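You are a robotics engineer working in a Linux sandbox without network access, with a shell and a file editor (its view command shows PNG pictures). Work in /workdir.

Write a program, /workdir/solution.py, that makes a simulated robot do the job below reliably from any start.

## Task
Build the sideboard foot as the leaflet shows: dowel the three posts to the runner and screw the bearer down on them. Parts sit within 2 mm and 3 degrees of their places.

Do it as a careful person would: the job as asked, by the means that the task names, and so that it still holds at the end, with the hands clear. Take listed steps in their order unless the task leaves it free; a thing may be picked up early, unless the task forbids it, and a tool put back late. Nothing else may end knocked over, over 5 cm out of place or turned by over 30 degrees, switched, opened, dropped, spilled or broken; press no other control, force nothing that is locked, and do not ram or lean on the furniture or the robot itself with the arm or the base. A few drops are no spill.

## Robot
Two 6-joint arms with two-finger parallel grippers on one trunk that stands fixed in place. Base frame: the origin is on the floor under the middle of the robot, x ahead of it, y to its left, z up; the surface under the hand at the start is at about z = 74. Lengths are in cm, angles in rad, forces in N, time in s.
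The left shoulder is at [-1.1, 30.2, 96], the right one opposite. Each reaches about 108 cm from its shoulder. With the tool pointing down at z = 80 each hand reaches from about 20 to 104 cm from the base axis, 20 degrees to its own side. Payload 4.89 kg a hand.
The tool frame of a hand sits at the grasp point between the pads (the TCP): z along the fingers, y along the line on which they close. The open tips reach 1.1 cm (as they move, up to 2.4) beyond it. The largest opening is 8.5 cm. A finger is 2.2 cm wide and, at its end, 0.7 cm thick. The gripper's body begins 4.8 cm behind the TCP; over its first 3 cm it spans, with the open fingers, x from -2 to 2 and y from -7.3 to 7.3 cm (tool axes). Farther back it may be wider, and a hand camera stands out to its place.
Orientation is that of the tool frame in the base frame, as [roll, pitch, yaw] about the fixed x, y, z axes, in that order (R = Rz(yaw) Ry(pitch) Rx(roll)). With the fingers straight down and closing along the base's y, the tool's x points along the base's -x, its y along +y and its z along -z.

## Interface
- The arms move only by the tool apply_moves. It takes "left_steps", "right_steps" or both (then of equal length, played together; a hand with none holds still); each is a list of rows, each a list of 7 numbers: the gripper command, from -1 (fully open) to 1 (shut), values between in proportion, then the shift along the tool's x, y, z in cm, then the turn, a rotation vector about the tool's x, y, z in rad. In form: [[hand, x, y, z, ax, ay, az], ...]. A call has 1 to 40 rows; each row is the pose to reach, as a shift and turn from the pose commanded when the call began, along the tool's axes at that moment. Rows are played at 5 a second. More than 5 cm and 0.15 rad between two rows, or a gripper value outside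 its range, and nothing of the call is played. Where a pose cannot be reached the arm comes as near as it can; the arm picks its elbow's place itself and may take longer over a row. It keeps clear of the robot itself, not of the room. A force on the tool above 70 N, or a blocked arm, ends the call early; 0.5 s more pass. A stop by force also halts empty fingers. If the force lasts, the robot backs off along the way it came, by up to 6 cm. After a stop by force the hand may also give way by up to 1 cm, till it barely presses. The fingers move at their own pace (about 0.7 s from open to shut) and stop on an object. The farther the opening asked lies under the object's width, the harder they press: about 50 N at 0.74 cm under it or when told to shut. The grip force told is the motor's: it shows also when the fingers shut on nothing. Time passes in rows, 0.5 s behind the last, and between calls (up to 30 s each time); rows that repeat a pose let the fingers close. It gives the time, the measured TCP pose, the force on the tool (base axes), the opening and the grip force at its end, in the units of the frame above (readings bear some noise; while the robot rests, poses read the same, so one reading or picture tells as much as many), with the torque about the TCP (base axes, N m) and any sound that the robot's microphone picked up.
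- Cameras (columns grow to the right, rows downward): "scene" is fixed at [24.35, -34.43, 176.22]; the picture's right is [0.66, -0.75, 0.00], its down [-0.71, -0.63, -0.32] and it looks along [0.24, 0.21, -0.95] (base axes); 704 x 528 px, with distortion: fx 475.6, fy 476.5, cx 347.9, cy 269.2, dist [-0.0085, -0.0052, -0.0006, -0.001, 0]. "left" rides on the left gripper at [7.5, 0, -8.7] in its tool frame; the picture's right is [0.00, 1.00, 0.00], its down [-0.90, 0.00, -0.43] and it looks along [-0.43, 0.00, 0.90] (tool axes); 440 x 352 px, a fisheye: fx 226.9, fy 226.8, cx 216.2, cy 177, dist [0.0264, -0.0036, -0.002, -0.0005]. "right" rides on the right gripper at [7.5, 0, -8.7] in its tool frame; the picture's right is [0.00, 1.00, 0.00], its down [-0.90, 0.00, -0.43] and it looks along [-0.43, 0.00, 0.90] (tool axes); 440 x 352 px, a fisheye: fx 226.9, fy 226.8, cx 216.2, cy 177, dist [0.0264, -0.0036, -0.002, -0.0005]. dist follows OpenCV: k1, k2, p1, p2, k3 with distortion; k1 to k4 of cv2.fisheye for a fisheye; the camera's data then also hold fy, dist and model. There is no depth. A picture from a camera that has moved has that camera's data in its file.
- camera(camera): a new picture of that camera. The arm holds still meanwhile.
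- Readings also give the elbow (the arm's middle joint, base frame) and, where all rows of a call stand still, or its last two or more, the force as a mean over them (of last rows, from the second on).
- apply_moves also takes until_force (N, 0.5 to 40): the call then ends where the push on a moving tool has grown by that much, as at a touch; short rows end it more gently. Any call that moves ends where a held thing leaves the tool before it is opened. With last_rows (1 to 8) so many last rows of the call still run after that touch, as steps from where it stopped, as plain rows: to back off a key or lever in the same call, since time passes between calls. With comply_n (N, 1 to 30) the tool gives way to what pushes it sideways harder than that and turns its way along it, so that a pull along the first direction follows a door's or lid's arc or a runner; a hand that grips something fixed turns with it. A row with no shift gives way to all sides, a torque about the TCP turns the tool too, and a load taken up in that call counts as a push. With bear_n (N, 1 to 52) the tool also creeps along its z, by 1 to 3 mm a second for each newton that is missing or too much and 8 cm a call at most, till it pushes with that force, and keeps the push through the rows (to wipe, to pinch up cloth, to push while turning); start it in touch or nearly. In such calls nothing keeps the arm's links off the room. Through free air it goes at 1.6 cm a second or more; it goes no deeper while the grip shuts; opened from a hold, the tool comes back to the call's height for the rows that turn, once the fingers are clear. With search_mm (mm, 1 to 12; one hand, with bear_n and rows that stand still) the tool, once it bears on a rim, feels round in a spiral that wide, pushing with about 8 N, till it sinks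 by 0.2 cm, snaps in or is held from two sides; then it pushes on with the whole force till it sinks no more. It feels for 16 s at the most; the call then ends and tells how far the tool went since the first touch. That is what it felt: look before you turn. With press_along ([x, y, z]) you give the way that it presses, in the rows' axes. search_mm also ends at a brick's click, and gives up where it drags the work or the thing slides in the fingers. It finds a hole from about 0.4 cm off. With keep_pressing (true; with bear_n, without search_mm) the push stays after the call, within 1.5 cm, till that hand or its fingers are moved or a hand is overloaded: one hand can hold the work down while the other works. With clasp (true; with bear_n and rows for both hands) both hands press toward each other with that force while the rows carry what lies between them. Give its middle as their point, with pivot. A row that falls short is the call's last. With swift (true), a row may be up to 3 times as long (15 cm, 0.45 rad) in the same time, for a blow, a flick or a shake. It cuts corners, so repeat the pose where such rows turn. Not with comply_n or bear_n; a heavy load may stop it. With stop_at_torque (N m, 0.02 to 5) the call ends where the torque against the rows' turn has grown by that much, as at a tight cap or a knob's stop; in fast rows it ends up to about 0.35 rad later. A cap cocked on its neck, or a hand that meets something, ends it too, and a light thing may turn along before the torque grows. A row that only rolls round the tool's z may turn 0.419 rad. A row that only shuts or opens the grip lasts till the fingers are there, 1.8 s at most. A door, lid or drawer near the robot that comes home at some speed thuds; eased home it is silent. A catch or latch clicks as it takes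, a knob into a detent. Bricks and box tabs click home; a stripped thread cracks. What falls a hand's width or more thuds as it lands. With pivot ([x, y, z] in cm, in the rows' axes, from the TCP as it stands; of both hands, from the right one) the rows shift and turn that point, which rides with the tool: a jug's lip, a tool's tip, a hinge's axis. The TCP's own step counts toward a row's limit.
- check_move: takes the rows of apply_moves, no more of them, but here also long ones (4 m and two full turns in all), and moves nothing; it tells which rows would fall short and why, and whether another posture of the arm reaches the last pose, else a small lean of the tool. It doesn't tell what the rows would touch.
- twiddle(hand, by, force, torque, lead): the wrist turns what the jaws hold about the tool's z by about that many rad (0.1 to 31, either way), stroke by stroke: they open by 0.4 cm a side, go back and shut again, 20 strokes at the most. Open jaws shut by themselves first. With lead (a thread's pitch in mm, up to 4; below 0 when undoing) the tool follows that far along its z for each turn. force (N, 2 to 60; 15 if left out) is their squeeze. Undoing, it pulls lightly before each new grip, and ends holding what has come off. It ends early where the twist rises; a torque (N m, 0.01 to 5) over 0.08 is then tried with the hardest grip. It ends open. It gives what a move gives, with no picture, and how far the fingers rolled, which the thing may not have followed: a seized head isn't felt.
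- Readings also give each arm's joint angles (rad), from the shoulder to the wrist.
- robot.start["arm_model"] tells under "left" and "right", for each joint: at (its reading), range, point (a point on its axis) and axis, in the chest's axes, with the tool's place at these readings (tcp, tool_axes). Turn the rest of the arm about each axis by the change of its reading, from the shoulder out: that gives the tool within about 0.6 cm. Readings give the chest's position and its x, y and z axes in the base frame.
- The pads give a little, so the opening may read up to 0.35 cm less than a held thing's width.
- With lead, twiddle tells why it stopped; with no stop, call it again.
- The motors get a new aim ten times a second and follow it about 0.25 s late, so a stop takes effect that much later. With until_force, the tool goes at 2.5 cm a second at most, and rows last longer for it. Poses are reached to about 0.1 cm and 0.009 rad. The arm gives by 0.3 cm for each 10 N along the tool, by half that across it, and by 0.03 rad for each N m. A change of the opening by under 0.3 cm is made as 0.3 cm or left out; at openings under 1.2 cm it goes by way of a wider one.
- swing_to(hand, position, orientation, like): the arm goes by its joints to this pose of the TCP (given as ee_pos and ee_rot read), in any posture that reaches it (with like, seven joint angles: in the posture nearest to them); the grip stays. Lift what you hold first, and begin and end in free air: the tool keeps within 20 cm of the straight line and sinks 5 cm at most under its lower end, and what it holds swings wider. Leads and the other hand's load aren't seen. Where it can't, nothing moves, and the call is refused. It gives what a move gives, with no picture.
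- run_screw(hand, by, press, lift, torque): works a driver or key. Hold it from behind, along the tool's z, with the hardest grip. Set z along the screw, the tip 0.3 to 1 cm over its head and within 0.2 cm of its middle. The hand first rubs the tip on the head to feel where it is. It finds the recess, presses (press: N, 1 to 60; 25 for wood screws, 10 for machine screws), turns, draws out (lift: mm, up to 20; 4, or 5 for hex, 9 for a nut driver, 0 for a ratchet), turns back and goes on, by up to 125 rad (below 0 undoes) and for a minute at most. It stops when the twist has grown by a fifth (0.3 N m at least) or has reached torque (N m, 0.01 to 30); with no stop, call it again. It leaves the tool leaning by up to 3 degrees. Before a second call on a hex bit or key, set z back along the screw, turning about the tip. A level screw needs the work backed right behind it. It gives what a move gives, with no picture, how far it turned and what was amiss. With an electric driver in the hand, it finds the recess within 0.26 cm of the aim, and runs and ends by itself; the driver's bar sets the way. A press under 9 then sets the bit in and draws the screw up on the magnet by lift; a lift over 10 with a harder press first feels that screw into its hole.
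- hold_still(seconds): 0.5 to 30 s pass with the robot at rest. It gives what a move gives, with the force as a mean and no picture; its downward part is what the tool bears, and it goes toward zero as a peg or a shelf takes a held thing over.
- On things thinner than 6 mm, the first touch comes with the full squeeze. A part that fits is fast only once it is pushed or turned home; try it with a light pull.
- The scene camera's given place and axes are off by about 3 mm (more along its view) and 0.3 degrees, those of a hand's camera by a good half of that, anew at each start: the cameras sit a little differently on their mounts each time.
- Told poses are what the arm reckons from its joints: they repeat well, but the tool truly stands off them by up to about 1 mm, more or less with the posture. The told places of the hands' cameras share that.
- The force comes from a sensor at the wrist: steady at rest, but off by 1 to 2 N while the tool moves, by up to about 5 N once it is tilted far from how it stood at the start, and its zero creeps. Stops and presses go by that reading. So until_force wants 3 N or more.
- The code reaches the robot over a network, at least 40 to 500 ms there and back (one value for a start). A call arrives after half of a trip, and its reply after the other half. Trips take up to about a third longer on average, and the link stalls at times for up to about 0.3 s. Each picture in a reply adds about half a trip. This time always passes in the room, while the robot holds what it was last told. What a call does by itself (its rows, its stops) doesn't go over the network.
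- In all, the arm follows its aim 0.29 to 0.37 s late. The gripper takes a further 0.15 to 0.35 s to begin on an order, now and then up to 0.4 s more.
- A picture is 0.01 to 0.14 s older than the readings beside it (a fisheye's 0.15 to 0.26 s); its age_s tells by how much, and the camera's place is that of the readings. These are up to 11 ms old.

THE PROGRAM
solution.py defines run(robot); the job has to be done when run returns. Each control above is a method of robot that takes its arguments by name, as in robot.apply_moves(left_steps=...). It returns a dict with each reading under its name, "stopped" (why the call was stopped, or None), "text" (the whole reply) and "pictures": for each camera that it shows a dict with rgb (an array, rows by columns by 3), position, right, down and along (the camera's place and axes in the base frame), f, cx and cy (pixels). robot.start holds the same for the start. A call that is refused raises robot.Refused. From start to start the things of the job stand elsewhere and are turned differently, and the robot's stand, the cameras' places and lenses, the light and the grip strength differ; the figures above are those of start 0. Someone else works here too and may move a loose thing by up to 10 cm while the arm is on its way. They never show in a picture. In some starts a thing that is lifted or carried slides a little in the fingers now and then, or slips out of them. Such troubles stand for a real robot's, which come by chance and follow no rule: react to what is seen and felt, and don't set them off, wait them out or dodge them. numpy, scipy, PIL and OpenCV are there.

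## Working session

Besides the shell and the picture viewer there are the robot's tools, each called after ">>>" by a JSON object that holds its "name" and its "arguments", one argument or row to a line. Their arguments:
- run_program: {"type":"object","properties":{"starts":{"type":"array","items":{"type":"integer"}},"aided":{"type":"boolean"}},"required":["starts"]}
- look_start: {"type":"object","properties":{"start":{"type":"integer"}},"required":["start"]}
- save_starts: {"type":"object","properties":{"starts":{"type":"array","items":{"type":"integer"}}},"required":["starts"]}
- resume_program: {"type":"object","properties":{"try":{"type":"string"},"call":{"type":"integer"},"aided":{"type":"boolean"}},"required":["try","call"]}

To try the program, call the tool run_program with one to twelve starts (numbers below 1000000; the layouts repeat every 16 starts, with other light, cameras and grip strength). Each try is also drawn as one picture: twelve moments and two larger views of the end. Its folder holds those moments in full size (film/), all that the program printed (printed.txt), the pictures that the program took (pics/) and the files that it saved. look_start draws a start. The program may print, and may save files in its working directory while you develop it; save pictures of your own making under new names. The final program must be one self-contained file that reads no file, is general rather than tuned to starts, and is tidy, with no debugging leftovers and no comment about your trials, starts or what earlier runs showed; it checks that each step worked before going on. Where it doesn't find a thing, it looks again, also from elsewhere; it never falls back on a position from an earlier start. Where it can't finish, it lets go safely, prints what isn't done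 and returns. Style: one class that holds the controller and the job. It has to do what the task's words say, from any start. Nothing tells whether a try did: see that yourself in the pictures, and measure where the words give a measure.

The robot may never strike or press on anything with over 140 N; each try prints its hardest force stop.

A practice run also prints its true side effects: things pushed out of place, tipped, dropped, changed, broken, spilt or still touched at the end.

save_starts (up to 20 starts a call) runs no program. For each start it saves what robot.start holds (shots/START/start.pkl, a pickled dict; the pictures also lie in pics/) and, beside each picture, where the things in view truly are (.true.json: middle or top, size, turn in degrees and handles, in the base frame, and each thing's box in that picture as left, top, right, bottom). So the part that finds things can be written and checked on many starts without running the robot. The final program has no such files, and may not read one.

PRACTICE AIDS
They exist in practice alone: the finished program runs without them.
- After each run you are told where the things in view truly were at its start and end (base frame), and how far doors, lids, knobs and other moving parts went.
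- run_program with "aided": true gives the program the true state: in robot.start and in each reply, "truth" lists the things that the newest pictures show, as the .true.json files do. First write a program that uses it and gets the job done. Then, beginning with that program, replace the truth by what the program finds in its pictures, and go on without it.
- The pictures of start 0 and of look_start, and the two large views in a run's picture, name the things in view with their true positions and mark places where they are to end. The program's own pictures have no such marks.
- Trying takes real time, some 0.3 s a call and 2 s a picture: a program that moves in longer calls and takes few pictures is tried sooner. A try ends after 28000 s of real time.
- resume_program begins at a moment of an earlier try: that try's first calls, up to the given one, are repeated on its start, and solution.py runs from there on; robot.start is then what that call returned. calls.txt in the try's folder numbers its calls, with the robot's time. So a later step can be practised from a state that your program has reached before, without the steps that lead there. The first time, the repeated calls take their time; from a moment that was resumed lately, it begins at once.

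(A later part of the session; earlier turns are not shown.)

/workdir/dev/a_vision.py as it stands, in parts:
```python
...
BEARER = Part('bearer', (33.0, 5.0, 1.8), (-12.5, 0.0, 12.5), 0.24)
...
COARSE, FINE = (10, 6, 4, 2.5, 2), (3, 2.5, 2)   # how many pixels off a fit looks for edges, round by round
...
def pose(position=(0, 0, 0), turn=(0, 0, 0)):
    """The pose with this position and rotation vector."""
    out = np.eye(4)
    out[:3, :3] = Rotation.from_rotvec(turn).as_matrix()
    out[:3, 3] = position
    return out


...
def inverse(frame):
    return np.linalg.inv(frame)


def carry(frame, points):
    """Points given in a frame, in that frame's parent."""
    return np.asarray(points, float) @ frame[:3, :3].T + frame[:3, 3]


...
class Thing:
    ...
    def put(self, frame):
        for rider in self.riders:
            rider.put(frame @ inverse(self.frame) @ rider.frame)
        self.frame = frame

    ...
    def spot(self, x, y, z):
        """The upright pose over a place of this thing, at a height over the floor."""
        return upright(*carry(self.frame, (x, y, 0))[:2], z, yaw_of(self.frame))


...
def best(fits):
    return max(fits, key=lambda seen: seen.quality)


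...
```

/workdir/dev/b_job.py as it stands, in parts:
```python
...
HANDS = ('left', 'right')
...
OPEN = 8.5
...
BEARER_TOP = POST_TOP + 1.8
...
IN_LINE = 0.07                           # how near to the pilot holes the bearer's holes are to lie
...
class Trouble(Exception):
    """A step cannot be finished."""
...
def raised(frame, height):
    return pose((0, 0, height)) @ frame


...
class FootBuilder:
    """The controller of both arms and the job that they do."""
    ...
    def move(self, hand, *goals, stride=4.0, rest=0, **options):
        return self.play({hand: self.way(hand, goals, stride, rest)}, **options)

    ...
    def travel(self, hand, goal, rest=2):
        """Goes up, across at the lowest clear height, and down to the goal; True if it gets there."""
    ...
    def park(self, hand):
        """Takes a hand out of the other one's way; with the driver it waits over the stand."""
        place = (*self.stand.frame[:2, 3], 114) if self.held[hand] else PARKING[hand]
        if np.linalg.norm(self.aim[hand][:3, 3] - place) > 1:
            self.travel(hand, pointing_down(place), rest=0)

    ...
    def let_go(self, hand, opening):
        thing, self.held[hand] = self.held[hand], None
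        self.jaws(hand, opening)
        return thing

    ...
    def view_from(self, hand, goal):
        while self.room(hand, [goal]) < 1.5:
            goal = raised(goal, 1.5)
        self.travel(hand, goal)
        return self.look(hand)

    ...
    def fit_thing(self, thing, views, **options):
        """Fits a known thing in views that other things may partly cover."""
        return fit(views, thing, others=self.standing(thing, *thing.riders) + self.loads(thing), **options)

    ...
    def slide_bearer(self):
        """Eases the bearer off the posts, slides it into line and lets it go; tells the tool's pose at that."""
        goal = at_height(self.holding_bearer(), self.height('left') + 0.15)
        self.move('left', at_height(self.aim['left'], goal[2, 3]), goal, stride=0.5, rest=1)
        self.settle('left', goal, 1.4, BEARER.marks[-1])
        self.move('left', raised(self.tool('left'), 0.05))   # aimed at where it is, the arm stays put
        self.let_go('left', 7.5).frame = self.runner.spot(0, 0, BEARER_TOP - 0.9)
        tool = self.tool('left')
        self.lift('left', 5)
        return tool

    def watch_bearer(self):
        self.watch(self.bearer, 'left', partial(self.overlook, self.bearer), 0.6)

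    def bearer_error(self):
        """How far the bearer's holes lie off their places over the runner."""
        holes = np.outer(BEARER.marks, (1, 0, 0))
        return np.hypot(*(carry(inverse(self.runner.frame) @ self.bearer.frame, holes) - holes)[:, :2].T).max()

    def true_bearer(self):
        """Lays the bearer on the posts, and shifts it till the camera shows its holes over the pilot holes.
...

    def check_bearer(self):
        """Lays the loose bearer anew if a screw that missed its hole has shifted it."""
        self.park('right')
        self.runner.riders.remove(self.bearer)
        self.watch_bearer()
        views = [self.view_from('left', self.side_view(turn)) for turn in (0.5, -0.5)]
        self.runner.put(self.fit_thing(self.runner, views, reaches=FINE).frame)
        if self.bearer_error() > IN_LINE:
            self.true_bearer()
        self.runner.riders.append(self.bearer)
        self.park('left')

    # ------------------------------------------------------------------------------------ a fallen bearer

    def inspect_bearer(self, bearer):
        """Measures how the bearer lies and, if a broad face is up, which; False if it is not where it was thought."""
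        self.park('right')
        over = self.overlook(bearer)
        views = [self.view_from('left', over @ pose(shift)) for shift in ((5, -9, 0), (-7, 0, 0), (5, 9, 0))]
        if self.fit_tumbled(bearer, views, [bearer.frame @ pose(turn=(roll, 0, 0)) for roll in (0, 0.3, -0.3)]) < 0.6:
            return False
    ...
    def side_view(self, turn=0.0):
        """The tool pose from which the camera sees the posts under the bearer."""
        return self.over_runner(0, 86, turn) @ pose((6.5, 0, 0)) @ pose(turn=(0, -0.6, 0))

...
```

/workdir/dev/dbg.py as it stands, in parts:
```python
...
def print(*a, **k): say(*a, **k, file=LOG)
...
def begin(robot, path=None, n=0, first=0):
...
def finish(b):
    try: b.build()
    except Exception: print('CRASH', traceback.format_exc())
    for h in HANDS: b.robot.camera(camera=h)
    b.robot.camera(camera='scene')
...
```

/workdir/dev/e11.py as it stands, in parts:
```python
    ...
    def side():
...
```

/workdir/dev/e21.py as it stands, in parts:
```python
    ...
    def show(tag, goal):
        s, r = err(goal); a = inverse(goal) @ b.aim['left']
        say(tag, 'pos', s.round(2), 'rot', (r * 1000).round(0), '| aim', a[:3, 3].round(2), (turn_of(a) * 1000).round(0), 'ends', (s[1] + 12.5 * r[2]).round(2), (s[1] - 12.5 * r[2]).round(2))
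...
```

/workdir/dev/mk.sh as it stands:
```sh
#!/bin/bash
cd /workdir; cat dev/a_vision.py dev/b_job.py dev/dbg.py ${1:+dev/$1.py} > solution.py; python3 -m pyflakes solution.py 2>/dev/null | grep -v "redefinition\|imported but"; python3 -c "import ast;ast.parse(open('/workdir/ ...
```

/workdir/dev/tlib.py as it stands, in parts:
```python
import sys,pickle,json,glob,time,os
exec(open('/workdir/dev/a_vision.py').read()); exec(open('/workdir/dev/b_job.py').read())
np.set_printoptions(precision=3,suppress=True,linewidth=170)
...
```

```bash
cd /workdir; cp dev/b_job.py dev/b_job_060.py; python3 - <<'E'
p='/workdir/dev/b_job.py'; s=open(p).read()
def sub(a,b):
    global s
    assert s.count(a)==1,(s.count(a),a); s=s.replace(a,b)
sub('''        self.move('left', raised(self.tool('left'), 0.05))   # aimed at where it is, the arm stays put
        self.let_go('left', 7.5).frame = self.runner.spot(0, 0, BEARER_TOP - 0.9)
        tool = self.tool('left')
''','''        tool = self.tool('left')
        self.let_go('left', 7.5).frame = self.runner.spot(0, 0, BEARER_TOP - 0.9)
''')
a=s.index("    def check_bearer("); b=s.index("    # ------------------------------------------------------------------------------------ a fallen bearer")
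s=s[:a]+'''    def measure_foot(self):
        """Measures the bearer from above, and the runner under it from the side."""
        self.watch_bearer()
        views = [self.view_from('left', self.side_view(turn)) for turn in (0.5, -0.5)]
        self.runner.put(best(self.fit_thing(self.runner, views, reaches=reaches) for reaches in (COARSE, FINE)).frame)

    def swing_bearer(self):
        """Turns the bearer about its right screw: leaning jaws press its edge against the left post's other side."""
        off = carry(inverse(self.runner.frame) @ self.bearer.frame, (-12.5, 0, 0))[1]
        lean = np.copysign(np.arctan2(BEARER.size[2], BEARER.size[1]), off)
        grip = self.runner.spot(-12.5, 0, BEARER_TOP - 0.9) @ pose(turn=(np.pi + lean, 0, 0))
        astride = pose(self.runner.frame[:3, 1] * off / 2) @ grip
        self.opening['left'] = OPEN
        self.travel('left', astride @ pose((0, 0, -6)))
        if not self.move('left', astride, stride=0.5, until_force=6):
            self.opening['left'] = np.hypot(*BEARER.size[1:])
            self.move('left', grip, rest=5)
            self.jaws('left', OPEN)
        self.move('left', self.aim['left'] @ pose((0, 0, -7)), stride=2)

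    def check_bearer(self):
        """Brings the bearer into line again if the driving of the first screw has shifted it."""
        self.park('right')
        self.runner.riders.remove(self.bearer)
        self.measure_foot()
        if not self.screwed and self.bearer_error() > IN_LINE:
            self.true_bearer()
        for _ in range(5):
            if self.bearer_error() < 0.2:
                self.runner.riders.append(self.bearer)
                return self.park('left')
            self.swing_bearer()
            self.measure_foot()
        raise Trouble('the bearer cannot be turned into line')

'''+s[b:]
open(p,'w').write(s)
E
cat > dev/e24.py <<'E'


def offs(self, f):
    holes = np.outer(BEARER.marks, (1, 0, 0))
    e = (carry(inverse(self.runner.frame) @ f, holes) - holes)[:, :2]
    return f'along {e[1, 0]:+.2f} L {e[0, 1]:+.2f} R {e[2, 1]:+.2f}'
_measure = FootBuilder.measure_foot
def measure_foot(self):
    _measure(self); print('BERR', offs(self, self.bearer.frame)); self.robot.show('bearer', 'runner', 'post')
FootBuilder.measure_foot = measure_foot
_jaws = FootBuilder.jaws
def jaws(self, hand, opening):
    if opening == OPEN: self.robot.camera(camera='left'); self.robot.camera(camera='scene'); self.robot.show('bearer', 'runner')
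    return _jaws(self, hand, opening)
FootBuilder.jaws = jaws
def run(robot):
    b = begin(robot, '/workdir/runs/060_start203/state_11.pkl', 389, first=11)
    b.aim = {h: b.tool(h) for h in HANDS}
    b.steps = lambda: [('check', b.check_bearer)]
    finish(b)
E
python3 - <<'E'
import sys; sys.path.insert(0,'/workdir')
src=open('/workdir/dev/a_vision.py').read()+open('/workdir/dev/b_job.py').read(); g={}; exec(src,g)
np=g['np']; np.set_printoptions(precision=2,suppress=True)
for lean in (0.345,-0.345):
    T=g['upright'](43,5,83.5,np.radians(-87))@g['pose'](turn=(np.pi+lean,0,0)); print(T, g['heading'](T))
print(g['pointing_down']((43,5,83.5),np.radians(93)))
E
sed -n 298,326p dev/a_vision.py; bash dev/mk.sh e24; grep -n "^389\|^ *389" runs/060_start203/calls.txt | head -2
```

```text
[[ 0.05 -0.94  0.34 43.  ]
 [-1.   -0.05  0.02  5.  ]
 [ 0.   -0.34 -0.94 83.5 ]
 [ 0.    0.    0.    1.  ]] 1.6231562043547265
[[ 0.05 -0.94 -0.34 43.  ]
 [-1.   -0.05 -0.02  5.  ]
 [ 0.    0.34 -0.94 83.5 ]
 [ 0.    0.    0.    1.  ]] 1.6231562043547265
[[ 0.05 -1.    0.   43.  ]
 [-1.   -0.05  0.    5.  ]
 [ 0.    0.   -1.   83.5 ]
 [ 0.    0.    0.    1.  ]]
    return mask


class Thing:
    """Something on the bench: its kind, its pose, its open holes and what rides on it."""

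    def __init__(self, part, frame):
        self.part, self.frame, self.holes, self.riders = part, frame, list(part.marks), []
        self.in_hand = self.width = None

    def put(self, frame):
        for rider in self.riders:
            rider.put(frame @ inverse(self.frame) @ rider.frame)
        self.frame = frame

    def corners(self):
        return carry(self.frame, np.array(list(product((-0.5, 0.5), repeat=3))) * self.part.size)

    def top(self):
        return self.corners()[:, 2].max()

    def spot(self, x, y, z):
        """The upright pose over a place of this thing, at a height over the floor."""
        return upright(*carry(self.frame, (x, y, 0))[:2], z, yaw_of(self.frame))


def fit(views, thing, slack=ON_BENCH, reaches=COARSE, others=()):
    """Refines the pose of a thing with what rides on it, as far as the other things let it be seen.

389:389 748.8 s apply_moves
```

>>> {"name": "resume_program", "arguments": {
  "try": "060_start203",
  "call": 389,
  "aided": true
}}

```text
start 203: the program ran to its end; ended at 901 s after 78 calls; force stops 0; side effects: none; picture: runs/061_start203/film.png
truly, at the start (base frame, cm): foot runner middle [43.6, -7.1, 75.3], turned -89.0 degrees; wide post middle [28.9, 25.5, 77.0], turned -156.0 degrees; narrow post middle [47.4, 24.4, 77.0], turned 137.0 degrees; wide post middle [54.8, 14.4, 77.0], turned 164.0 degrees; foot bearer middle [27.5, -6.0, 74.9], turned -90.0 degrees; wooden dowel middle [30.9, -33.4, 77.8], turned -63.0 degrees; wooden dowel middle [32.3, -36.1, 77.8], turned -63.0 degrees; wood screw middle [33.7, -38.8, 76.6], turned -63.0 degrees; wooden dowel middle [34.9, -41.5, 77.8], turned -63.0 degrees; wood screw middle [33.7, -32.1, 76.6], turned -63.0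 degrees; wooden dowel middle [34.9, -34.8, 77.8], turned -63.0 degrees; wooden dowel middle [36.3, -37.4, 77.8], turned -63.0 degrees; wood screw middle [37.7, -40.1, 76.6], turned -63.0 degrees; cross screwdriver middle [57.7, -38.6, 84.1], turned -90.0 degrees; electric cross screwdriver middle [57.6, -30.2, 89.9], turned -90.0 degrees; way bar (green end pushed in: it drives in; red: o middle [57.1, -30.2, 84.8], slid to 0.5 (shut -0.5, open 0.5)
truly, at the end (base frame, cm): foot runner middle [43.6, -7.0, 75.3], turned -89.0 degrees; wide post middle [44.0, -19.5, 79.6], turned -83.0 degrees; narrow post middle [43.6, -7.0, 79.6], turned -178.0 degrees; wide post middle [43.3, 5.5, 79.6], turned -105.0 degrees; foot bearer middle [43.5, -7.0, 83.5], turned -88.0 degrees; striped model door middle [47.2, 47.5, 79.5], turned -90.0 degrees; wide back panel middle [50.7, 47.5, 79.5], turned -90.0 degrees; striped model door middle [43.7, 47.5, 79.5], turned -90.0 degrees; cross screwdriver middle [57.6, -38.6, 84.1], turned -90.0 degrees; narrow back panel middle [54.2, 47.5, 79.5], turned -90.0 degrees; narrow back panel middle [57.7, 47.5, 79.5], turned -90.0 degrees; electric cross screwdriver middle [57.6, -29.9, 89.9], turned -90.0 degrees; wide back panel middle [61.2, 47.5, 79.5], turned -90.0 degrees; panel holder middle [52.5, 47.5, 75.5], turned -90.0 degrees; way bar (green end pushed in: it drives in; red: o middle [57.1, -30.0, 84.8], slid to 0.5 (shut -0.5, open 0.5); model drawer middle [50.0, 59.8, 75.9], turned -90.0 degrees
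truly, parts that move: way bar (green end pushed in: it drives in; red: o slides from -5 (shut) to 5 (open) mm: 5 at the start, 5 to 5 on the way, 5 at the end; electric cross screwdriver shaft turns from 0 (shut) to 360 (open) degrees: -0 at the start, -5825.7 to -0 on the way, -5825.7 at the end
```

```bash
cd /workdir; cp dev/final_056.py solution.py; cat runs/061_start203/log.txt | cut -c1-220 | tail -120; cat runs/061_start203/printed.txt
```

```text
#407 pic l watch<watch_bearer<measure_foot<measure_foot<check_bearer 
   fit bearer q1.00 n[56 40] m2 d [0.03 0.02 0.  ] [ 0.   0.  -0.1] err [-0.02  0.02 -0.  ] fit_thing<best<watch<watch_bea
   fit bearer q1.00 n[56 40] m2 d [0.03 0.02 0.  ] [ 0.   0.  -0.1] err [-0.02  0.02 -0.  ] fit_thing<best<watch<watch_bea
#408 t789 l travel<measure_foot<measure_foot<check_beare [ 37.55 -10.4   87.55] F [-0.2 -1.1  0.3] w 8.53 g 0 
#409 pic l measure_foot<measure_foot<check_bearer<persist<persist 
#410 t793 l travel<measure_foot<measure_foot<check_beare [37.18 -4.22 87.55] F [ 0.5 -0.4  1.3] w 8.53 g 0 
#411 pic l measure_foot<measure_foot<check_bearer<persist<persist 
   fit runner q0.90 n[197 387] m0 d [0.   0.26 0.  ] [ 0.   0.  -0.7] err [ 0.05 -0.    0.  ] fit_thing<best<measure_foot<me
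   fit runner q0.90 n[196 387] m0 d [0.   0.26 0.  ] [ 0.   0.  -0.7] err [ 0.05 -0.    0.  ] fit_thing<best<measure_foot<me
BERR along -0.03 L -0.49 R -0.05
      T foot runner [43.3, -7.0, 75.3] -88.0 180 [74.0, 76.6]
      T wide post [43.8, -19.5, 79.6] -73.0 90 [76.6, 82.6]
      T narrow post [43.3, -7.0, 79.6] -164.0 90 [76.6, 82.6]
      T wide post [42.8, 5.5, 79.6] -110.0 90 [76.6, 82.6]
      T foot bearer [43.1, -7.0, 83.5] -87.0 180 [82.6, 84.4]
#412 t798 l travel<swing_bearer<check_bearer<persist<per [44.61  5.55 89.16] F [ 0.3 -0.7 -0.7] w 8.53 g 0 
#413 t802 l swing_bearer<check_bearer<persist<persist [42.56  5.43 83.47] F [ 0.5 -0.4 -0.4] w 8.53 g 0 
#414 t804 l swing_bearer<check_bearer<persist<persist [42.81  5.45 83.59] F [-0.3  0.   2.4] w 5.52 g 9 
#415 pic l jaws<swing_bearer<check_bearer<persist<persist<finish 
#416 pic s jaws<swing_bearer<check_bearer<persist<persist<finish 
      T foot runner [43.4, -7.0, 75.3] -88.0 180 [74.0, 76.6]
      T foot bearer [43.3, -7.0, 83.5] -87.0 180 [82.6, 84.4]
#417 t806 l jaws<jaws<swing_bearer<check_bearer<persist< [42.81  5.45 83.59] F [ 0.2 -0.3 -0.6] w 8.53 g 0 
#418 t807 l swing_bearer<check_bearer<persist<persist [45.19  5.57 90.12] F [ 0.1 -0.3 -0.7] w 8.53 g 0 
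#419 t811 l travel<watch<watch_bearer<measure_foot [48.06 -6.68 93.45] F [0.2 0.1 0. ] w 8.53 g 0 
#420 pic l watch<watch_bearer<measure_foot<measure_foot<check_bearer 
   fit bearer q1.00 n[84 52] m2 d [0.01 0.16 0.  ] [ 0.   0.  -0.5] err [-0.06  0.02 -0.  ] fit_thing<best<watch<watch_bea
   fit bearer q1.00 n[84 52] m2 d [0.01 0.16 0.  ] [ 0.   0.  -0.5] err [-0.06  0.02 -0.  ] fit_thing<best<watch<watch_bea
#421 t814 l travel<measure_foot<measure_foot<check_beare [ 37.74 -10.34  87.53] F [-0.3 -0.8  0. ] w 8.53 g 0 
#422 pic l measure_foot<measure_foot<check_bearer<persist<persist 
#423 t818 l travel<measure_foot<measure_foot<check_beare [37.54 -4.11 87.53] F [ 0.3 -0.4  1.3] w 8.53 g 0 
#424 pic l measure_foot<measure_foot<check_bearer<persist<persist 
   fit runner q0.92 n[196 389] m0 d [-0.02  0.11  0.  ] [ 0.   0.  -0.3] err [0.05 0.03 0.  ] fit_thing<best<measure_foot<me
   fit runner q0.92 n[196 389] m0 d [-0.02  0.11  0.  ] [ 0.   0.  -0.3] err [0.06 0.03 0.  ] fit_thing<best<measure_foot<me
BERR along -0.00 L -0.39 R -0.04
      T foot runner [43.4, -7.0, 75.3] -88.0 180 [74.0, 76.6]
      T wide post [43.9, -19.5, 79.6] -75.0 90 [76.6, 82.6]
      T narrow post [43.4, -7.0, 79.6] -164.0 90 [76.6, 82.6]
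      T wide post [43.0, 5.5, 79.6] -111.0 90 [76.6, 82.6]
      T foot bearer [43.3, -7.0, 83.5] -87.0 180 [82.6, 84.4]
#425 t824 l travel<swing_bearer<check_bearer<persist<per [44.83  5.57 89.19] F [ 0.5 -0.3 -0.6] w 8.53 g 0 
#426 t827 l swing_bearer<check_bearer<persist<persist [42.82  5.46 83.54] F [ 0.7 -0.2 -0.2] w 8.53 g 0 
#427 t829 l swing_bearer<check_bearer<persist<persist [43.03  5.5  83.6 ] F [-2.1  0.   2.9] w 5.45 g 5 
#428 pic l jaws<swing_bearer<check_bearer<persist<persist<finish 
#429 pic s jaws<swing_bearer<check_bearer<persist<persist<finish 
      T foot runner [43.6, -7.0, 75.3] -88.0 180 [74.0, 76.6]
      T foot bearer [43.4, -7.0, 83.5] -88.0 180 [82.6, 84.4]
#430 t832 l jaws<jaws<swing_bearer<check_bearer<persist< [43.04  5.48 83.53] F [-0.2 -0.8 -0.2] w 8.53 g 0 
#431 t833 l swing_bearer<check_bearer<persist<persist [45.37  5.6  90.11] F [ 0.4 -0.1 -0.8] w 8.53 g 0 
#432 t837 l travel<watch<watch_bearer<measure_foot [48.22 -6.77 93.45] F [ 0.1  0.4 -0.1] w 8.53 g 0 
#433 pic l watch<watch_bearer<measure_foot<measure_foot<check_bearer 
   fit bearer q1.00 n[84 52] m2 d [-0.01  0.16  0.  ] [ 0.   0.  -0.4] err [ 0.    0.04 -0.  ] fit_thing<best<watch<watch_bea
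   fit bearer q1.00 n[84 52] m2 d [-0.01  0.16  0.  ] [ 0.   0.  -0.4] err [ 0.    0.04 -0.  ] fit_thing<best<watch<watch_bea
#434 t840 l travel<measure_foot<measure_foot<check_beare [ 37.83 -10.32  87.61] F [-0.4 -0.8  0.4] w 8.53 g 0 
#435 pic l measure_foot<measure_foot<check_bearer<persist<persist 
#436 t844 l travel<measure_foot<measure_foot<check_beare [37.65 -4.06 87.55] F [ 0.1 -0.5  1.7] w 8.53 g 0 
#437 pic l measure_foot<measure_foot<check_bearer<persist<persist 
   fit runner q0.92 n[196 389] m0 d [-0.    0.13  0.  ] [ 0.   0.  -0.3] err [-0.02  0.03  0.  ] fit_thing<best<measure_foot<me
   fit runner q0.92 n[196 389] m0 d [-0.    0.13  0.  ] [ 0.   0.  -0.3] err [-0.02  0.03  0.  ] fit_thing<best<measure_foot<me
BERR along -0.01 L -0.33 R -0.04
      T foot runner [43.6, -7.0, 75.3] -88.0 180 [74.0, 76.6]
      T wide post [43.9, -19.5, 79.6] -81.0 90 [76.6, 82.6]
      T narrow post [43.6, -7.0, 79.6] -165.0 90 [76.6, 82.6]
      T wide post [43.2, 5.5, 79.6] -104.0 90 [76.6, 82.6]
      T foot bearer [43.4, -7.0, 83.5] -88.0 180 [82.6, 84.4]
#438 t850 l travel<swing_bearer<check_bearer<persist<per [45.07  5.56 89.17] F [ 0.3 -0.8 -0.1] w 8.53 g 0 
#439 t853 l swing_bearer<check_bearer<persist<persist [43.07  5.48 83.53] F [ 0.3 -0.2  0.1] w 8.53 g 0 
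#440 t855 l swing_bearer<check_bearer<persist<persist [43.14  5.52 83.57] F [-1.3 -0.5  1.9] w 5.4 g 3 
#441 pic l jaws<swing_bearer<check_bearer<persist<persist<finish 
#442 pic s jaws<swing_bearer<check_bearer<persist<persist<finish 
      T foot runner [43.6, -7.0, 75.3] -88.0 180 [74.0, 76.6]
      T foot bearer [43.5, -7.0, 83.5] -88.0 180 [82.6, 84.4]
#443 t857 l jaws<jaws<swing_bearer<check_bearer<persist< [43.23  5.52 83.54] F [-0.3 -0.5 -0.3] w 8.48 g 0 
#444 t859 l swing_bearer<check_bearer<persist<persist [45.63  5.58 90.13] F [-0.3 -0.1 -0.7] w 8.48 g 0 
#445 t863 l travel<watch<watch_bearer<measure_foot [48.38 -6.75 93.41] F [ 0.1 -0.4  0.1] w 8.48 g 0 
#446 pic l watch<watch_bearer<measure_foot<measure_foot<check_bearer 
   fit bearer q1.00 n[56 40] m2 d [-0.01  0.06  0.  ] [ 0.   0.  -0.3] err [-0.04  0.05 -0.  ] fit_thing<best<watch<watch_bea
   fit bearer q1.00 n[56 40] m2 d [-0.01  0.06  0.  ] [ 0.   0.  -0.3] err [-0.04  0.05 -0.  ] fit_thing<best<watch<watch_bea
#447 t866 l travel<measure_foot<measure_foot<check_beare [ 37.96 -10.21  87.55] F [-0.6 -1.2  0.3] w 8.48 g 0 
#448 pic l measure_foot<measure_foot<check_bearer<persist<persist 
#449 t870 l travel<measure_foot<measure_foot<check_beare [37.75 -4.03 87.56] F [ 0.9 -0.2  1.3] w 8.48 g 0 
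#450 pic l measure_foot<measure_foot<check_bearer<persist<persist 
   fit runner q0.94 n[196 394] m0 d [0.   0.03 0.  ] [ 0.   0.  -0.2] err [0.01 0.03 0.  ] fit_thing<best<measure_foot<me
   fit runner q0.94 n[196 394] m0 d [0.   0.03 0.  ] [ 0.   0.  -0.2] err [0.01 0.03 0.  ] fit_thing<best<measure_foot<me
BERR along -0.02 L -0.28 R -0.03
      T foot runner [43.6, -7.0, 75.3] -88.0 180 [74.0, 76.6]
      T wide post [44.0, -19.5, 79.6] -83.0 90 [76.6, 82.6]
      T narrow post [43.6, -7.0, 79.6] -171.0 90 [76.6, 82.6]
      T wide post [43.3, 5.5, 79.6] -104.0 90 [76.6, 82.6]
      T foot bearer [43.5, -7.0, 83.5] -88.0 180 [82.6, 84.4]
#451 t875 l travel<swing_bearer<check_bearer<persist<per [45.19  5.55 89.19] F [ 0.  -0.1  0. ] w 8.48 g 0 
#452 t879 l swing_bearer<check_bearer<persist<persist [43.18  5.44 83.58] F [ 0.4 -0.8 -0.3] w 8.48 g 0 
#453 t881 l swing_bearer<check_bearer<persist<persist [43.23  5.51 83.64] F [-1.2 -0.4  1.6] w 5.36 g 2 
#454 pic l jaws<swing_bearer<check_bearer<persist<persist<finish 
#455 pic s jaws<swing_bearer<check_bearer<persist<persist<finish 
      T foot runner [43.6, -7.0, 75.3] -89.0 180 [74.0, 76.6]
      T foot bearer [43.6, -7.0, 83.5] -88.0 180 [82.6, 84.4]
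#456 t883 l jaws<jaws<swing_bearer<check_bearer<persist< [43.34  5.56 83.53] F [ 0.2 -0.1 -0.4] w 8.53 g 0 
#457 t884 l swing_bearer<check_bearer<persist<persist [45.66  5.61 90.17] F [ 0.4 -0.5 -0.5] w 8.53 g 0 
#458 t888 l travel<watch<watch_bearer<measure_foot [48.45 -6.77 93.43] F [ 0.  -0.1 -0.4] w 8.53 g 0 
#459 pic l watch<watch_bearer<measure_foot<measure_foot<check_bearer 
   fit bearer q1.00 n[56 40] m2 d [0.02 0.04 0.  ] [ 0.   0.  -0.2] err [ 0.    0.03 -0.  ] fit_thing<best<watch<watch_bea
   fit bearer q1.00 n[56 40] m2 d [0.02 0.04 0.  ] [ 0.   0.  -0.2] err [ 0.    0.03 -0.  ] fit_thing<best<watch<watch_bea
#460 t892 l travel<measure_foot<measure_foot<check_beare [ 37.98 -10.19  87.55] F [ 0.1 -1.1  0.2] w 8.53 g 0 
#461 pic l measure_foot<measure_foot<check_bearer<persist<persist 
#462 t896 l travel<measure_foot<measure_foot<check_beare [37.84 -3.98 87.58] F [ 0.3 -0.6  1.2] w 8.53 g 0 
#463 pic l measure_foot<measure_foot<check_bearer<persist<persist 
   fit runner q0.96 n[196 395] m0 d [-0.    0.03  0.  ] [ 0.   0.  -0.1] err [0.05 0.03 0.  ] fit_thing<best<measure_foot<me
   fit runner q0.96 n[196 395] m0 d [-0.    0.03  0.  ] [ 0.   0.  -0.1] err [0.05 0.03 0.  ] fit_thing<best<measure_foot<me
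BERR along -0.00 L -0.25 R -0.03
      T foot runner [43.6, -7.0, 75.3] -89.0 180 [74.0, 76.6]
      T wide post [44.0, -19.5, 79.6] -83.0 90 [76.6, 82.6]
      T narrow post [43.6, -7.0, 79.6] -178.0 90 [76.6, 82.6]
      T wide post [43.3, 5.5, 79.6] -105.0 90 [76.6, 82.6]
      T foot bearer [43.5, -7.0, 83.5] -88.0 180 [82.6, 84.4]
Stopped: the bearer cannot be turned into line. Not done: check.
#464 t900 l travel<park<clear_hands<finish [ 48.06  41.99 106.11] F [ 0.1 -0.3  0.7] w 8.53 g 0 
#465 pic l finish 
#466 pic r finish 
#467 pic s finish 
```

```bash
cd /workdir; wc -l dev/a_vision.py dev/b_job.py; cat dev/b_job.py | sed -n 1,420p
```

```text
  571 dev/a_vision.py
 1195 dev/b_job.py
 1766 total


# ---------------------------------------------------------------------------------------- the job

HANDS = ('left', 'right')
OTHER = {'left': 'right', 'right': 'left'}
OPEN = 8.5
FLIP = np.diag([-1.0, 1.0, -1.0, 1.0])
QUARTERS = (0, np.pi / 2, np.pi, -np.pi / 2)
SURVEY = (((54, 2, 108), (40, -40, 106)), ((68, 20, 108), (64, -36, 108)), ((40, 26, 106), (40, -12, 106)))
PARKING = {'left': (48, 42, 106), 'right': (52, -52, 110)}
MEETING = pose((37, 6, 90)) @ FLIP @ pose(turn=(np.pi / 4, 0, 0))   # the left hand's pose for handing over
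SLOTS = tuple(product((-4.5, -1.5, 1.5, 4.5), (-1.5, 1.5)))
STATIONS = (('left', WIDE, -12.5, (-14.1, -10.9)), ('middle', NARROW, 0.0, (0.0,)), ('right', WIDE, 12.5, (10.9, 14.1)))
RUNNER_TOP = BENCH + 2.6
DOWEL_TOP = RUNNER_TOP + 1.4
POST_TOP = RUNNER_TOP + 6.0
BEARER_TOP = POST_TOP + 1.8
SCREW_HEAD = BENCH + 4.75
SCREW_HANG = 4.1                         # how far a screw hangs down from the bit
DRIVER_TOP = BENCH + 22.45
BLOCK_TOP = BENCH + 7.0
BIT = pose((0, 0, -16.62))               # the tip of the bit in the driver's frame
PANEL, TILT_PER_CM = 6.36, 0.048         # the driver's dark panel: its length, and the tilt that seems to add 1 cm
NUDGES = (0.0, 0.25, -0.25, 0.5, -0.5)   # offsets of the bit for one attempt after another
IN_LINE = 0.07                           # how near to the pilot holes the bearer's holes are to lie
HOME = 0.24                              # how near to its height a pressed part has to come
SAG = 3.0                                # how far a load may slide down in the fingers
TIPPING = 0.96                           # the hand's lean as it grips a post to tip it
SIDE_PITCHES = np.radians([38, 44, 50])  # the hand's slopes for reaching under the bearer


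class Trouble(Exception):
    """A step cannot be finished."""


class Missed(Trouble):
    """A screw does not find its pilot hole."""


class Astray(Exception):
    """The thing that is named has left the fingers, or cannot be seen or gripped where it should be."""


def pointing_down(point, yaw=0.0):
    """The tool pose with the fingers straight down; at yaw 0 the camera is on the robot's side."""
    return upright(*point, yaw) @ FLIP


def heading(tool):
    return np.arctan2(-tool[0, 1], tool[1, 1])


def raised(frame, height):
    return pose((0, 0, height)) @ frame


def at_height(frame, z):
    return raised(frame, z - frame[2, 3])


def between(start, goal, stride):
    """Poses along the straight way from start to goal, close enough for rows."""
    shift, turn = goal[:3, 3] - start[:3, 3], turn_of(inverse(start) @ goal)
    count = int(max(1, np.ceil(np.linalg.norm(shift) / stride), np.ceil(np.linalg.norm(turn) / 0.13)))
    return [pose(share * shift) @ start @ pose(turn=share * turn) for share in np.arange(1, count + 1) / count]


def lattice(low, high):
    """Points spread over a box."""
    return np.array(list(product(*[np.linspace(a, b, int((b - a) / 2) + 2) for a, b in zip(low, high)])))


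def hand_points(width):
    """Points all over the gripper, its camera and the wrist, in the tool frame."""
    fingers = np.vstack([lattice(*box) for box in finger_boxes(width)])
    return np.vstack([fingers, fingers * (1, -1, 1), lattice((4, -2, -12), (9.5, 2, -8)),
                      lattice((-4, -4, -26), (4, 4, -9))])


def gap(points, things):
    """The least distance from the points to the things."""
    outside = [np.abs(carry(inverse(thing.frame), points)) - np.divide(thing.part.size, 2) for thing in things]
    return min((np.linalg.norm(np.maximum(each, 0), axis=-1).min() for each in outside), default=np.inf)


def laid_down(part, frame, spot):
    """The pose square on the bench at a spot with the same face up; a post that lies points along the spot's x."""
    there = inverse(spot) @ frame
    up = np.argmax(np.abs(there[2, :3]))
    ahead = 2 if up != 2 else np.argmax(np.abs(there[0, :2]))
    square = pose((0, 0, part.size[up] / 2))
    for row, axis in ((2, up), (0, ahead)):
        square[row, :3] = np.copysign(1, there[row, axis]) * np.eye(3)[axis]
    square[1, :3] = np.cross(square[2, :3], square[0, :3])
    return spot @ square


class FootBuilder:
    """The controller of both arms and the job that they do."""

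    def __init__(self, robot):
        self.robot = robot
        self.reading = robot.start
        self.aim = {hand: self.tool(hand) for hand in HANDS}
        self.opening = dict.fromkeys(HANDS, OPEN)
        self.mount = {hand: np.eye(4) for hand in HANDS}
        self.held = dict.fromkeys(HANDS)
        self.things, self.posts, self.dowel_slots, self.screw_slots = [], [], [], []
        self.runner = self.bearer = self.block = self.stand = self.driver = None
        self.clearance = self.panel_offset = self.slot = None
        self.screw_on_bit, self.screwed = False, []

    # ------------------------------------------------------------------------------------ moving

    def tool(self, hand):
        return pose(self.reading[f'{hand}_ee_pos'],
                    Rotation.from_euler('xyz', self.reading[f'{hand}_ee_rot']).as_rotvec())

    def height(self, hand):
        return self.reading[f'{hand}_ee_pos'][2]

    def width(self, hand):
        return self.reading[f'{hand}_width']

    def push(self, hand):
        return self.reading[f'{hand}_ft_force'][2]

    def rows(self, hand, way):
        grip = 1 - 2 * self.opening[hand] / OPEN
        steps = [inverse(self.aim[hand]) @ goal for goal in way]
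        return [[grip, *step[:3, 3].tolist(), *turn_of(step).tolist()] for step in steps]

    def play(self, ways, **options):
        """Leads the hands through their lists of poses; True if they were stopped or fell short."""
        length, stopped = max(map(len, ways.values())), False
        for first in range(0, length, 22):
            stretch = {hand: [way[min(k, len(way) - 1)] for k in range(first, min(first + 22, length))]
                       for hand, way in ways.items()}
            self.reading = self.robot.apply_moves(**{f'{hand}_steps': self.rows(hand, way)
                                                     for hand, way in stretch.items()}, **options)
            for hand, way in stretch.items():
                went = np.linalg.norm(way[-1][:3, 3] - self.aim[hand][:3, 3]) > 1
                off = np.abs(way[-1][:3, 3] - self.tool(hand)[:3, 3]).max()
                askew = np.linalg.norm(turn_of(inverse(way[-1]) @ self.tool(hand)))
                stopped = stopped or bool(self.reading['stopped']) or \
                    ('out of reach' in self.reading['text'] and (off > 0.3 or askew > 0.02))
                lagging = went and off > 0.13 and self.push(hand) < 5
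                self.aim[hand] = self.tool(hand) if stopped or lagging else way[-1]
            self.check_loads()
            if stopped:
                break
        return stopped

    def check_loads(self):
        for hand, load in self.held.items():
            if load and self.width(hand) < load.width - 0.4:
                self.held[hand], load.frame = None, self.tool(hand) @ load.in_hand
                self.jaws(hand, OPEN)
                print(f'The {load.part.name} has slipped out of the fingers.')
                raise Astray(load)

    def way(self, hand, goals, stride=4.0, rest=0):
        poses = [self.aim[hand]]
        for goal in goals:
            poses += between(poses[-1], goal, stride)
        return poses[1:] + poses[-1:] * rest

    def move(self, hand, *goals, stride=4.0, rest=0, **options):
        return self.play({hand: self.way(hand, goals, stride, rest)}, **options)

    def lift(self, hand, height, stride=2.0, rest=0):
        self.move(hand, raised(self.aim[hand], height), stride=stride, rest=rest)

    def rise(self, hand, z):
        """Goes straight up to this height, also out of a hard push."""
        for _ in range(3):
            if not self.move(hand, at_height(self.aim[hand], z), stride=2):
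                break

    def lower(self, hand, z, force, stride=0.25):
        """Goes straight down to this height, or until the push has grown by this force; True at a touch."""
        return self.move(hand, at_height(self.aim[hand], z), stride=stride, until_force=force)

    def jaws(self, hand, opening):
        self.opening[hand] = opening
        self.play({hand: [self.aim[hand]] * 3})
        return self.width(hand)

    def settle(self, hand, goal, reach=0.0, span=0.0):
        """Brings the points at this reach along the tool, a span to either side, as near their goal as the arm can."""
        point, ends = (0, 0, reach), ((-span, 0, reach), (span, 0, reach))
        for allowed in np.linspace(0.045, 0.11, 14) if span else [0.055] * 4:
            shifts = carry(goal, ends) - carry(self.tool(hand), ends)
            turn = turn_of(goal @ inverse(self.tool(hand)))
            if np.abs(shifts[:, :2]).max() < allowed and np.abs(turn).max() < 0.009:
                break
            turned = pose(turn=turn * (np.abs(turn) > 0.005)) @ self.aim[hand]
            turned[:3, 3] += carry(self.aim[hand], point) - carry(turned, point) + shifts.mean(axis=0) * (0.8, 0.8, 0)
            self.move(hand, turned, rest=1)

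    def standing(self, *without):
        return [thing for thing in self.things if thing not in without and thing not in self.held.values()]

    def room(self, hand, tools, *without):
        """How near the hand and its load, which may sag, come to the things on the bench at these poses."""
        points = hand_points(self.opening[hand])
        load = self.held[hand]
        if load:
            size = np.array(load.part.size)
            body = carry(load.in_hand, lattice(-size / 2, size / 2))
            if load is self.driver:
                body = np.vstack([body, carry(load.in_hand, lattice((0, 0, -21), (0, 0, 0)))])
            points = np.vstack([points, body, body + (0, 0, SAG / 2), body + (0, 0, SAG)])
        return gap(np.vstack([carry(tool, points) for tool in tools]), self.standing(*without))

    def travel(self, hand, goal, rest=2):
        """Goes up, across at the lowest clear height, and down to the goal; True if it gets there."""
        start = self.aim[hand]
        middle = pointing_down((start[:3, 3] + goal[:3, 3]) / 2, (heading(start) + heading(goal)) / 2)
        for z in np.arange(max(start[2, 3], goal[2, 3]), 130, 1.5):
            first, second, third = (at_height(each, z) for each in (start, middle, goal))
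            if self.room(hand, between(first, second, 2) + between(second, third, 2)) > 1.5:
                break
        stops = [first] * bool(z > start[2, 3] + 0.1) + [second, third] + [goal] * bool(z > goal[2, 3] + 0.1)
        self.move(hand, *stops, rest=rest)
        return np.linalg.norm(self.tool(hand)[:3, 3] - goal[:3, 3]) < 1

    def park(self, hand):
        """Takes a hand out of the other one's way; with the driver it waits over the stand."""
        place = (*self.stand.frame[:2, 3], 114) if self.held[hand] else PARKING[hand]
        if np.linalg.norm(self.aim[hand][:3, 3] - place) > 1:
            self.travel(hand, pointing_down(place), rest=0)

    def reaches(self, hand, *goals):
        return 'fall short' not in self.robot.check_move(**{f'{hand}_steps': self.rows(hand, goals)})['text']

    def hand_for(self, point, hand):
        """Makes way for this hand to reach down to a point, or for the other one if it is too near the shoulder."""
        self.park(OTHER[hand])
        if self.reaches(hand, pointing_down([*point[:2], 106]), pointing_down(point - (0.3, 0, 0.3))):
            return hand
        self.park(hand)
        return OTHER[hand]

    def grasp(self, hand, frame, turns, *without):
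        """The tool pose at a frame, turned against it by one of these angles so that the hand has room."""
        yaws = sorted((wrap(yaw_of(frame) + turn) for turn in turns), key=abs)
        tools = [pointing_down(frame[:3, 3], yaw) for yaw in yaws if abs(yaw) < 2.2]
        return max(tools, key=lambda tool: min(2.0, self.room(hand, [tool, raised(tool, 7)], *without)))

    def close_on(self, hand, grasp, width):
        """Goes down to a grasp and shuts the fingers; backs off again unless they hold something this wide."""
        opening = self.opening[hand]
        if self.travel(hand, raised(grasp, 5.5), rest=1) and not self.lower(hand, grasp[2, 3], 8, 0.5):
            self.settle(hand, grasp, 1.0)
            if -0.35 < self.jaws(hand, 0) - width < 0.3:
                return True
            self.jaws(hand, opening)
        self.move(hand, raised(grasp, 7), stride=2)
        return False

    def hold(self, hand, thing, in_hand):
        thing.in_hand, thing.width, self.held[hand] = in_hand, self.width(hand), thing

    def let_go(self, hand, opening):
        thing, self.held[hand] = self.held[hand], None
        self.jaws(hand, opening)
        return thing

    def press(self, hand, top, forces):
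        """Presses what is under the shut fingers down to this height; tells how far over it they have stopped."""
        self.jaws(hand, 0)
        for force in forces:
            self.lower(hand, top + 2.0, 6, 0.3)
            for _ in range(6):
                if self.push(hand) > force - 4 or self.height(hand) < top + 1.9:
                    break
                self.lift(hand, -0.036 * (force - self.push(hand)), stride=0.4, rest=1)
            proud = self.height(hand) - 2.33 - top
            self.rise(hand, self.height(hand) + 3.7)
            if abs(proud) < 0.7 * HOME:
                break
        return proud

    # ------------------------------------------------------------------------------------ looking

    def look(self, hand):
        view = make_view(self.robot.camera(camera=hand)['pictures'][hand], self.width(hand), self.mount[hand])
        view.hand = hand
        return view

    def view_from(self, hand, goal):
        while self.room(hand, [goal]) < 1.5:
            goal = raised(goal, 1.5)
        self.travel(hand, goal)
        return self.look(hand)

    def loads(self, *without):
        return [Thing(load.part, self.tool(hand) @ load.in_hand)
                for hand, load in self.held.items() if load and load not in without]

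    def fit_thing(self, thing, views, **options):
        """Fits a known thing in views that other things may partly cover."""
        return fit(views, thing, others=self.standing(thing, *thing.riders) + self.loads(thing), **options)

    def search(self, views, parts, count, area):
        """The things of these kinds that the views show, best first."""
        found = []
        for part in parts:
            for start in candidates(views, part, BENCH + part.size[2], count, area):
                seen = fit(views, Thing(part, start), reaches=(5, 4, 2.5, 2))
                if seen.quality > 0.5 and len(seen.marks) >= 0.75 * len(part.marks) * (part.layer == 'solid'):
                    found.append(seen)
        return sorted(found, key=lambda seen: -seen.quality)

    def stands_free(self, part, frame, *without):
        inside = carry(frame, lattice(*np.outer((-0.4, 0.4), part.size)))
        return gap(inside, self.standing(*without)) > 0

    def adopt(self, found):
        """Takes the first of the found things that stands clear of the known ones, if there is one."""
        for seen in found:
            if self.stands_free(seen.part, seen.frame):
                self.things.append(Thing(seen.part, seen.frame))
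                return self.things[-1]
        return None

    def watch(self, thing, hand, viewpoint, good=0.7):
        """Measures a thing from a viewpoint that depends on its place, and follows it if it has been moved."""
        for _ in range(4):
            view = self.view_from(hand, viewpoint())
            seen = best(self.fit_thing(thing, [view], reaches=reaches) for reaches in (COARSE, FINE))
            if seen.quality < good:
                self.find_again(thing, hand)
                continue
            shift = np.linalg.norm(seen.frame[:2, 3] - thing.frame[:2, 3])
            thing.put(seen.frame)
            if shift < 0.7:
                return view
        raise Astray(thing)

    def look_around(self, hand, x, y):
        views = []
        for ahead, aside in ((4, -11), (14, 0), (4, 11), (-4, 0)):
            z = 118 if self.held[hand] is self.driver else 102
            views.append(self.view_from(hand, pointing_down((np.clip(x + ahead, 34, 68), y + aside, z))))
            views[-1].usable = mask_for(views[-1], self.loads())
        return views

    def find_again(self, thing, hand):
        """Searches round the place where a thing was."""
        x, y = thing.frame[:2, 3]
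        views = self.look_around(hand, x, y)
        reach = 16 + thing.part.size[0] / 2
        before, fits = thing.frame, []
        for start in candidates(views, thing.part, thing.top(), 6, (x - reach, x + reach, y - reach, y + reach)):
            thing.put(upright(*start[:3, 3], yaw_of(before) + wrap(yaw_of(start) - yaw_of(before), np.pi)))
            seen = self.fit_thing(thing, views, reaches=(6, 4, 2.5, 2))
            near = np.linalg.norm(seen.frame[:2, 3] - (x, y)) < 16
            if near and self.stands_free(thing.part, seen.frame, thing, *thing.riders):
                fits.append(seen)
        thing.put(best(fits).frame if fits else before)

    def hole_in(self, thing, x, view):
        """The middle of a hole in the top of a thing, and whether the view shows it open."""
        place = np.array([x, 0, thing.part.size[2] / 2 - COUNTERSINK * (thing is self.bearer)])
        pixel, darkness = find_mark(view, view.usable, thing.frame, place, thing.part.mark_radius, 0.6)
        expected = carry(thing.frame, place)
        if darkness and darkness > 0.33 * thing.part.mark_radius:
            return cast(view, pixel, expected[2]), True
        return expected, False

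    def measure_load(self, hand, slides=(0, 0.7, 1.4, 2.1, 2.8, 3.5, 4.2, 4.9, -0.7)):
        """Corrects the held part's pose for its sliding and tilting between the pads; False if it is not made out."""
        load, view, fits = self.held[hand], self.look(hand), []
        slack = (((0.1, 0.01, 0.5), (0, 0.05, 0)) @ np.abs(load.in_hand[:3, :3]).round()).ravel()
        for slide in slides:
            start = self.tool(hand) @ pose((0, 0, slide)) @ load.in_hand
            fits.append(fit([view], Thing(load.part, start), slack, reaches=(4, 4, 2.5, 2, 2)))
            if fits[-1].quality > 0.85:
                break
        if best(fits).quality < 0.4:
            return False
        load.in_hand = inverse(self.tool(hand)) @ best(fits).frame
        return True

    # ------------------------------------------------------------------------------------ finding

    def survey(self):
        """Looks over the bench, from new places and more widely each time, till all parts and tools are found."""
        def zone(right, left):
            return (*AREA[:2], max(AREA[2], right - widen), min(AREA[3], left + widen))

        self.play({hand: self.way(hand, [at_height(self.aim[hand], 108)]) for hand in HANDS})
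        for shift, widen in (((0, 0, 0), 0), ((5, -6, -2), 0), ((-4, 6, 2), 10), ((4, 4, 4), 100)):
            views = []
            for places in SURVEY:
                self.play({hand: self.way(hand, [pointing_down(np.add(place, shift))], rest=2)
                           for hand, place in zip(HANDS, places)})
                views += [self.look(hand) for hand in HANDS]
            boards = self.search(views, [RUNNER, BEARER], 4, zone(-40, 20))
            self.runner = self.runner or self.adopt(seen for seen in boards if seen.part is RUNNER)
            self.bearer = self.bearer or self.adopt(seen for seen in boards if seen.part is BEARER and self.runner)
            blocks = (fit_block(views, spot) for spot in driver_spots(views, 3))
            self.block = self.block or self.adopt(seen for seen in blocks if seen.quality > 0.45)
            stands = self.search(views, [STAND], 5, zone(-66, 0))
            self.stand = self.stand or self.adopt(seen for seen in stands if seen.quality > 0.6)
            posts = self.search(views, [WIDE, NARROW], 6, zone(-5, 40))
            self.posts += filter(None, [self.adopt(posts) for _ in range(3 - len(self.posts))])
            if self.runner and self.bearer and self.block and self.stand and len(self.posts) == 3:
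                self.driver = Thing(DRIVER, self.driver_seat())
                self.block.riders = [self.driver, Thing(HAND_DRIVER, self.block.spot(DRIVER_SEAT, 0, 87.3))]
                self.things += self.block.riders
                self.clearance = clutter_map(views, self.things)
                return views
        raise Trouble('not all parts and tools are found')

    def driver_seat(self):
        return self.block.spot(-DRIVER_SEAT, 0, DRIVER_TOP - DRIVER.size[2] / 2)
```

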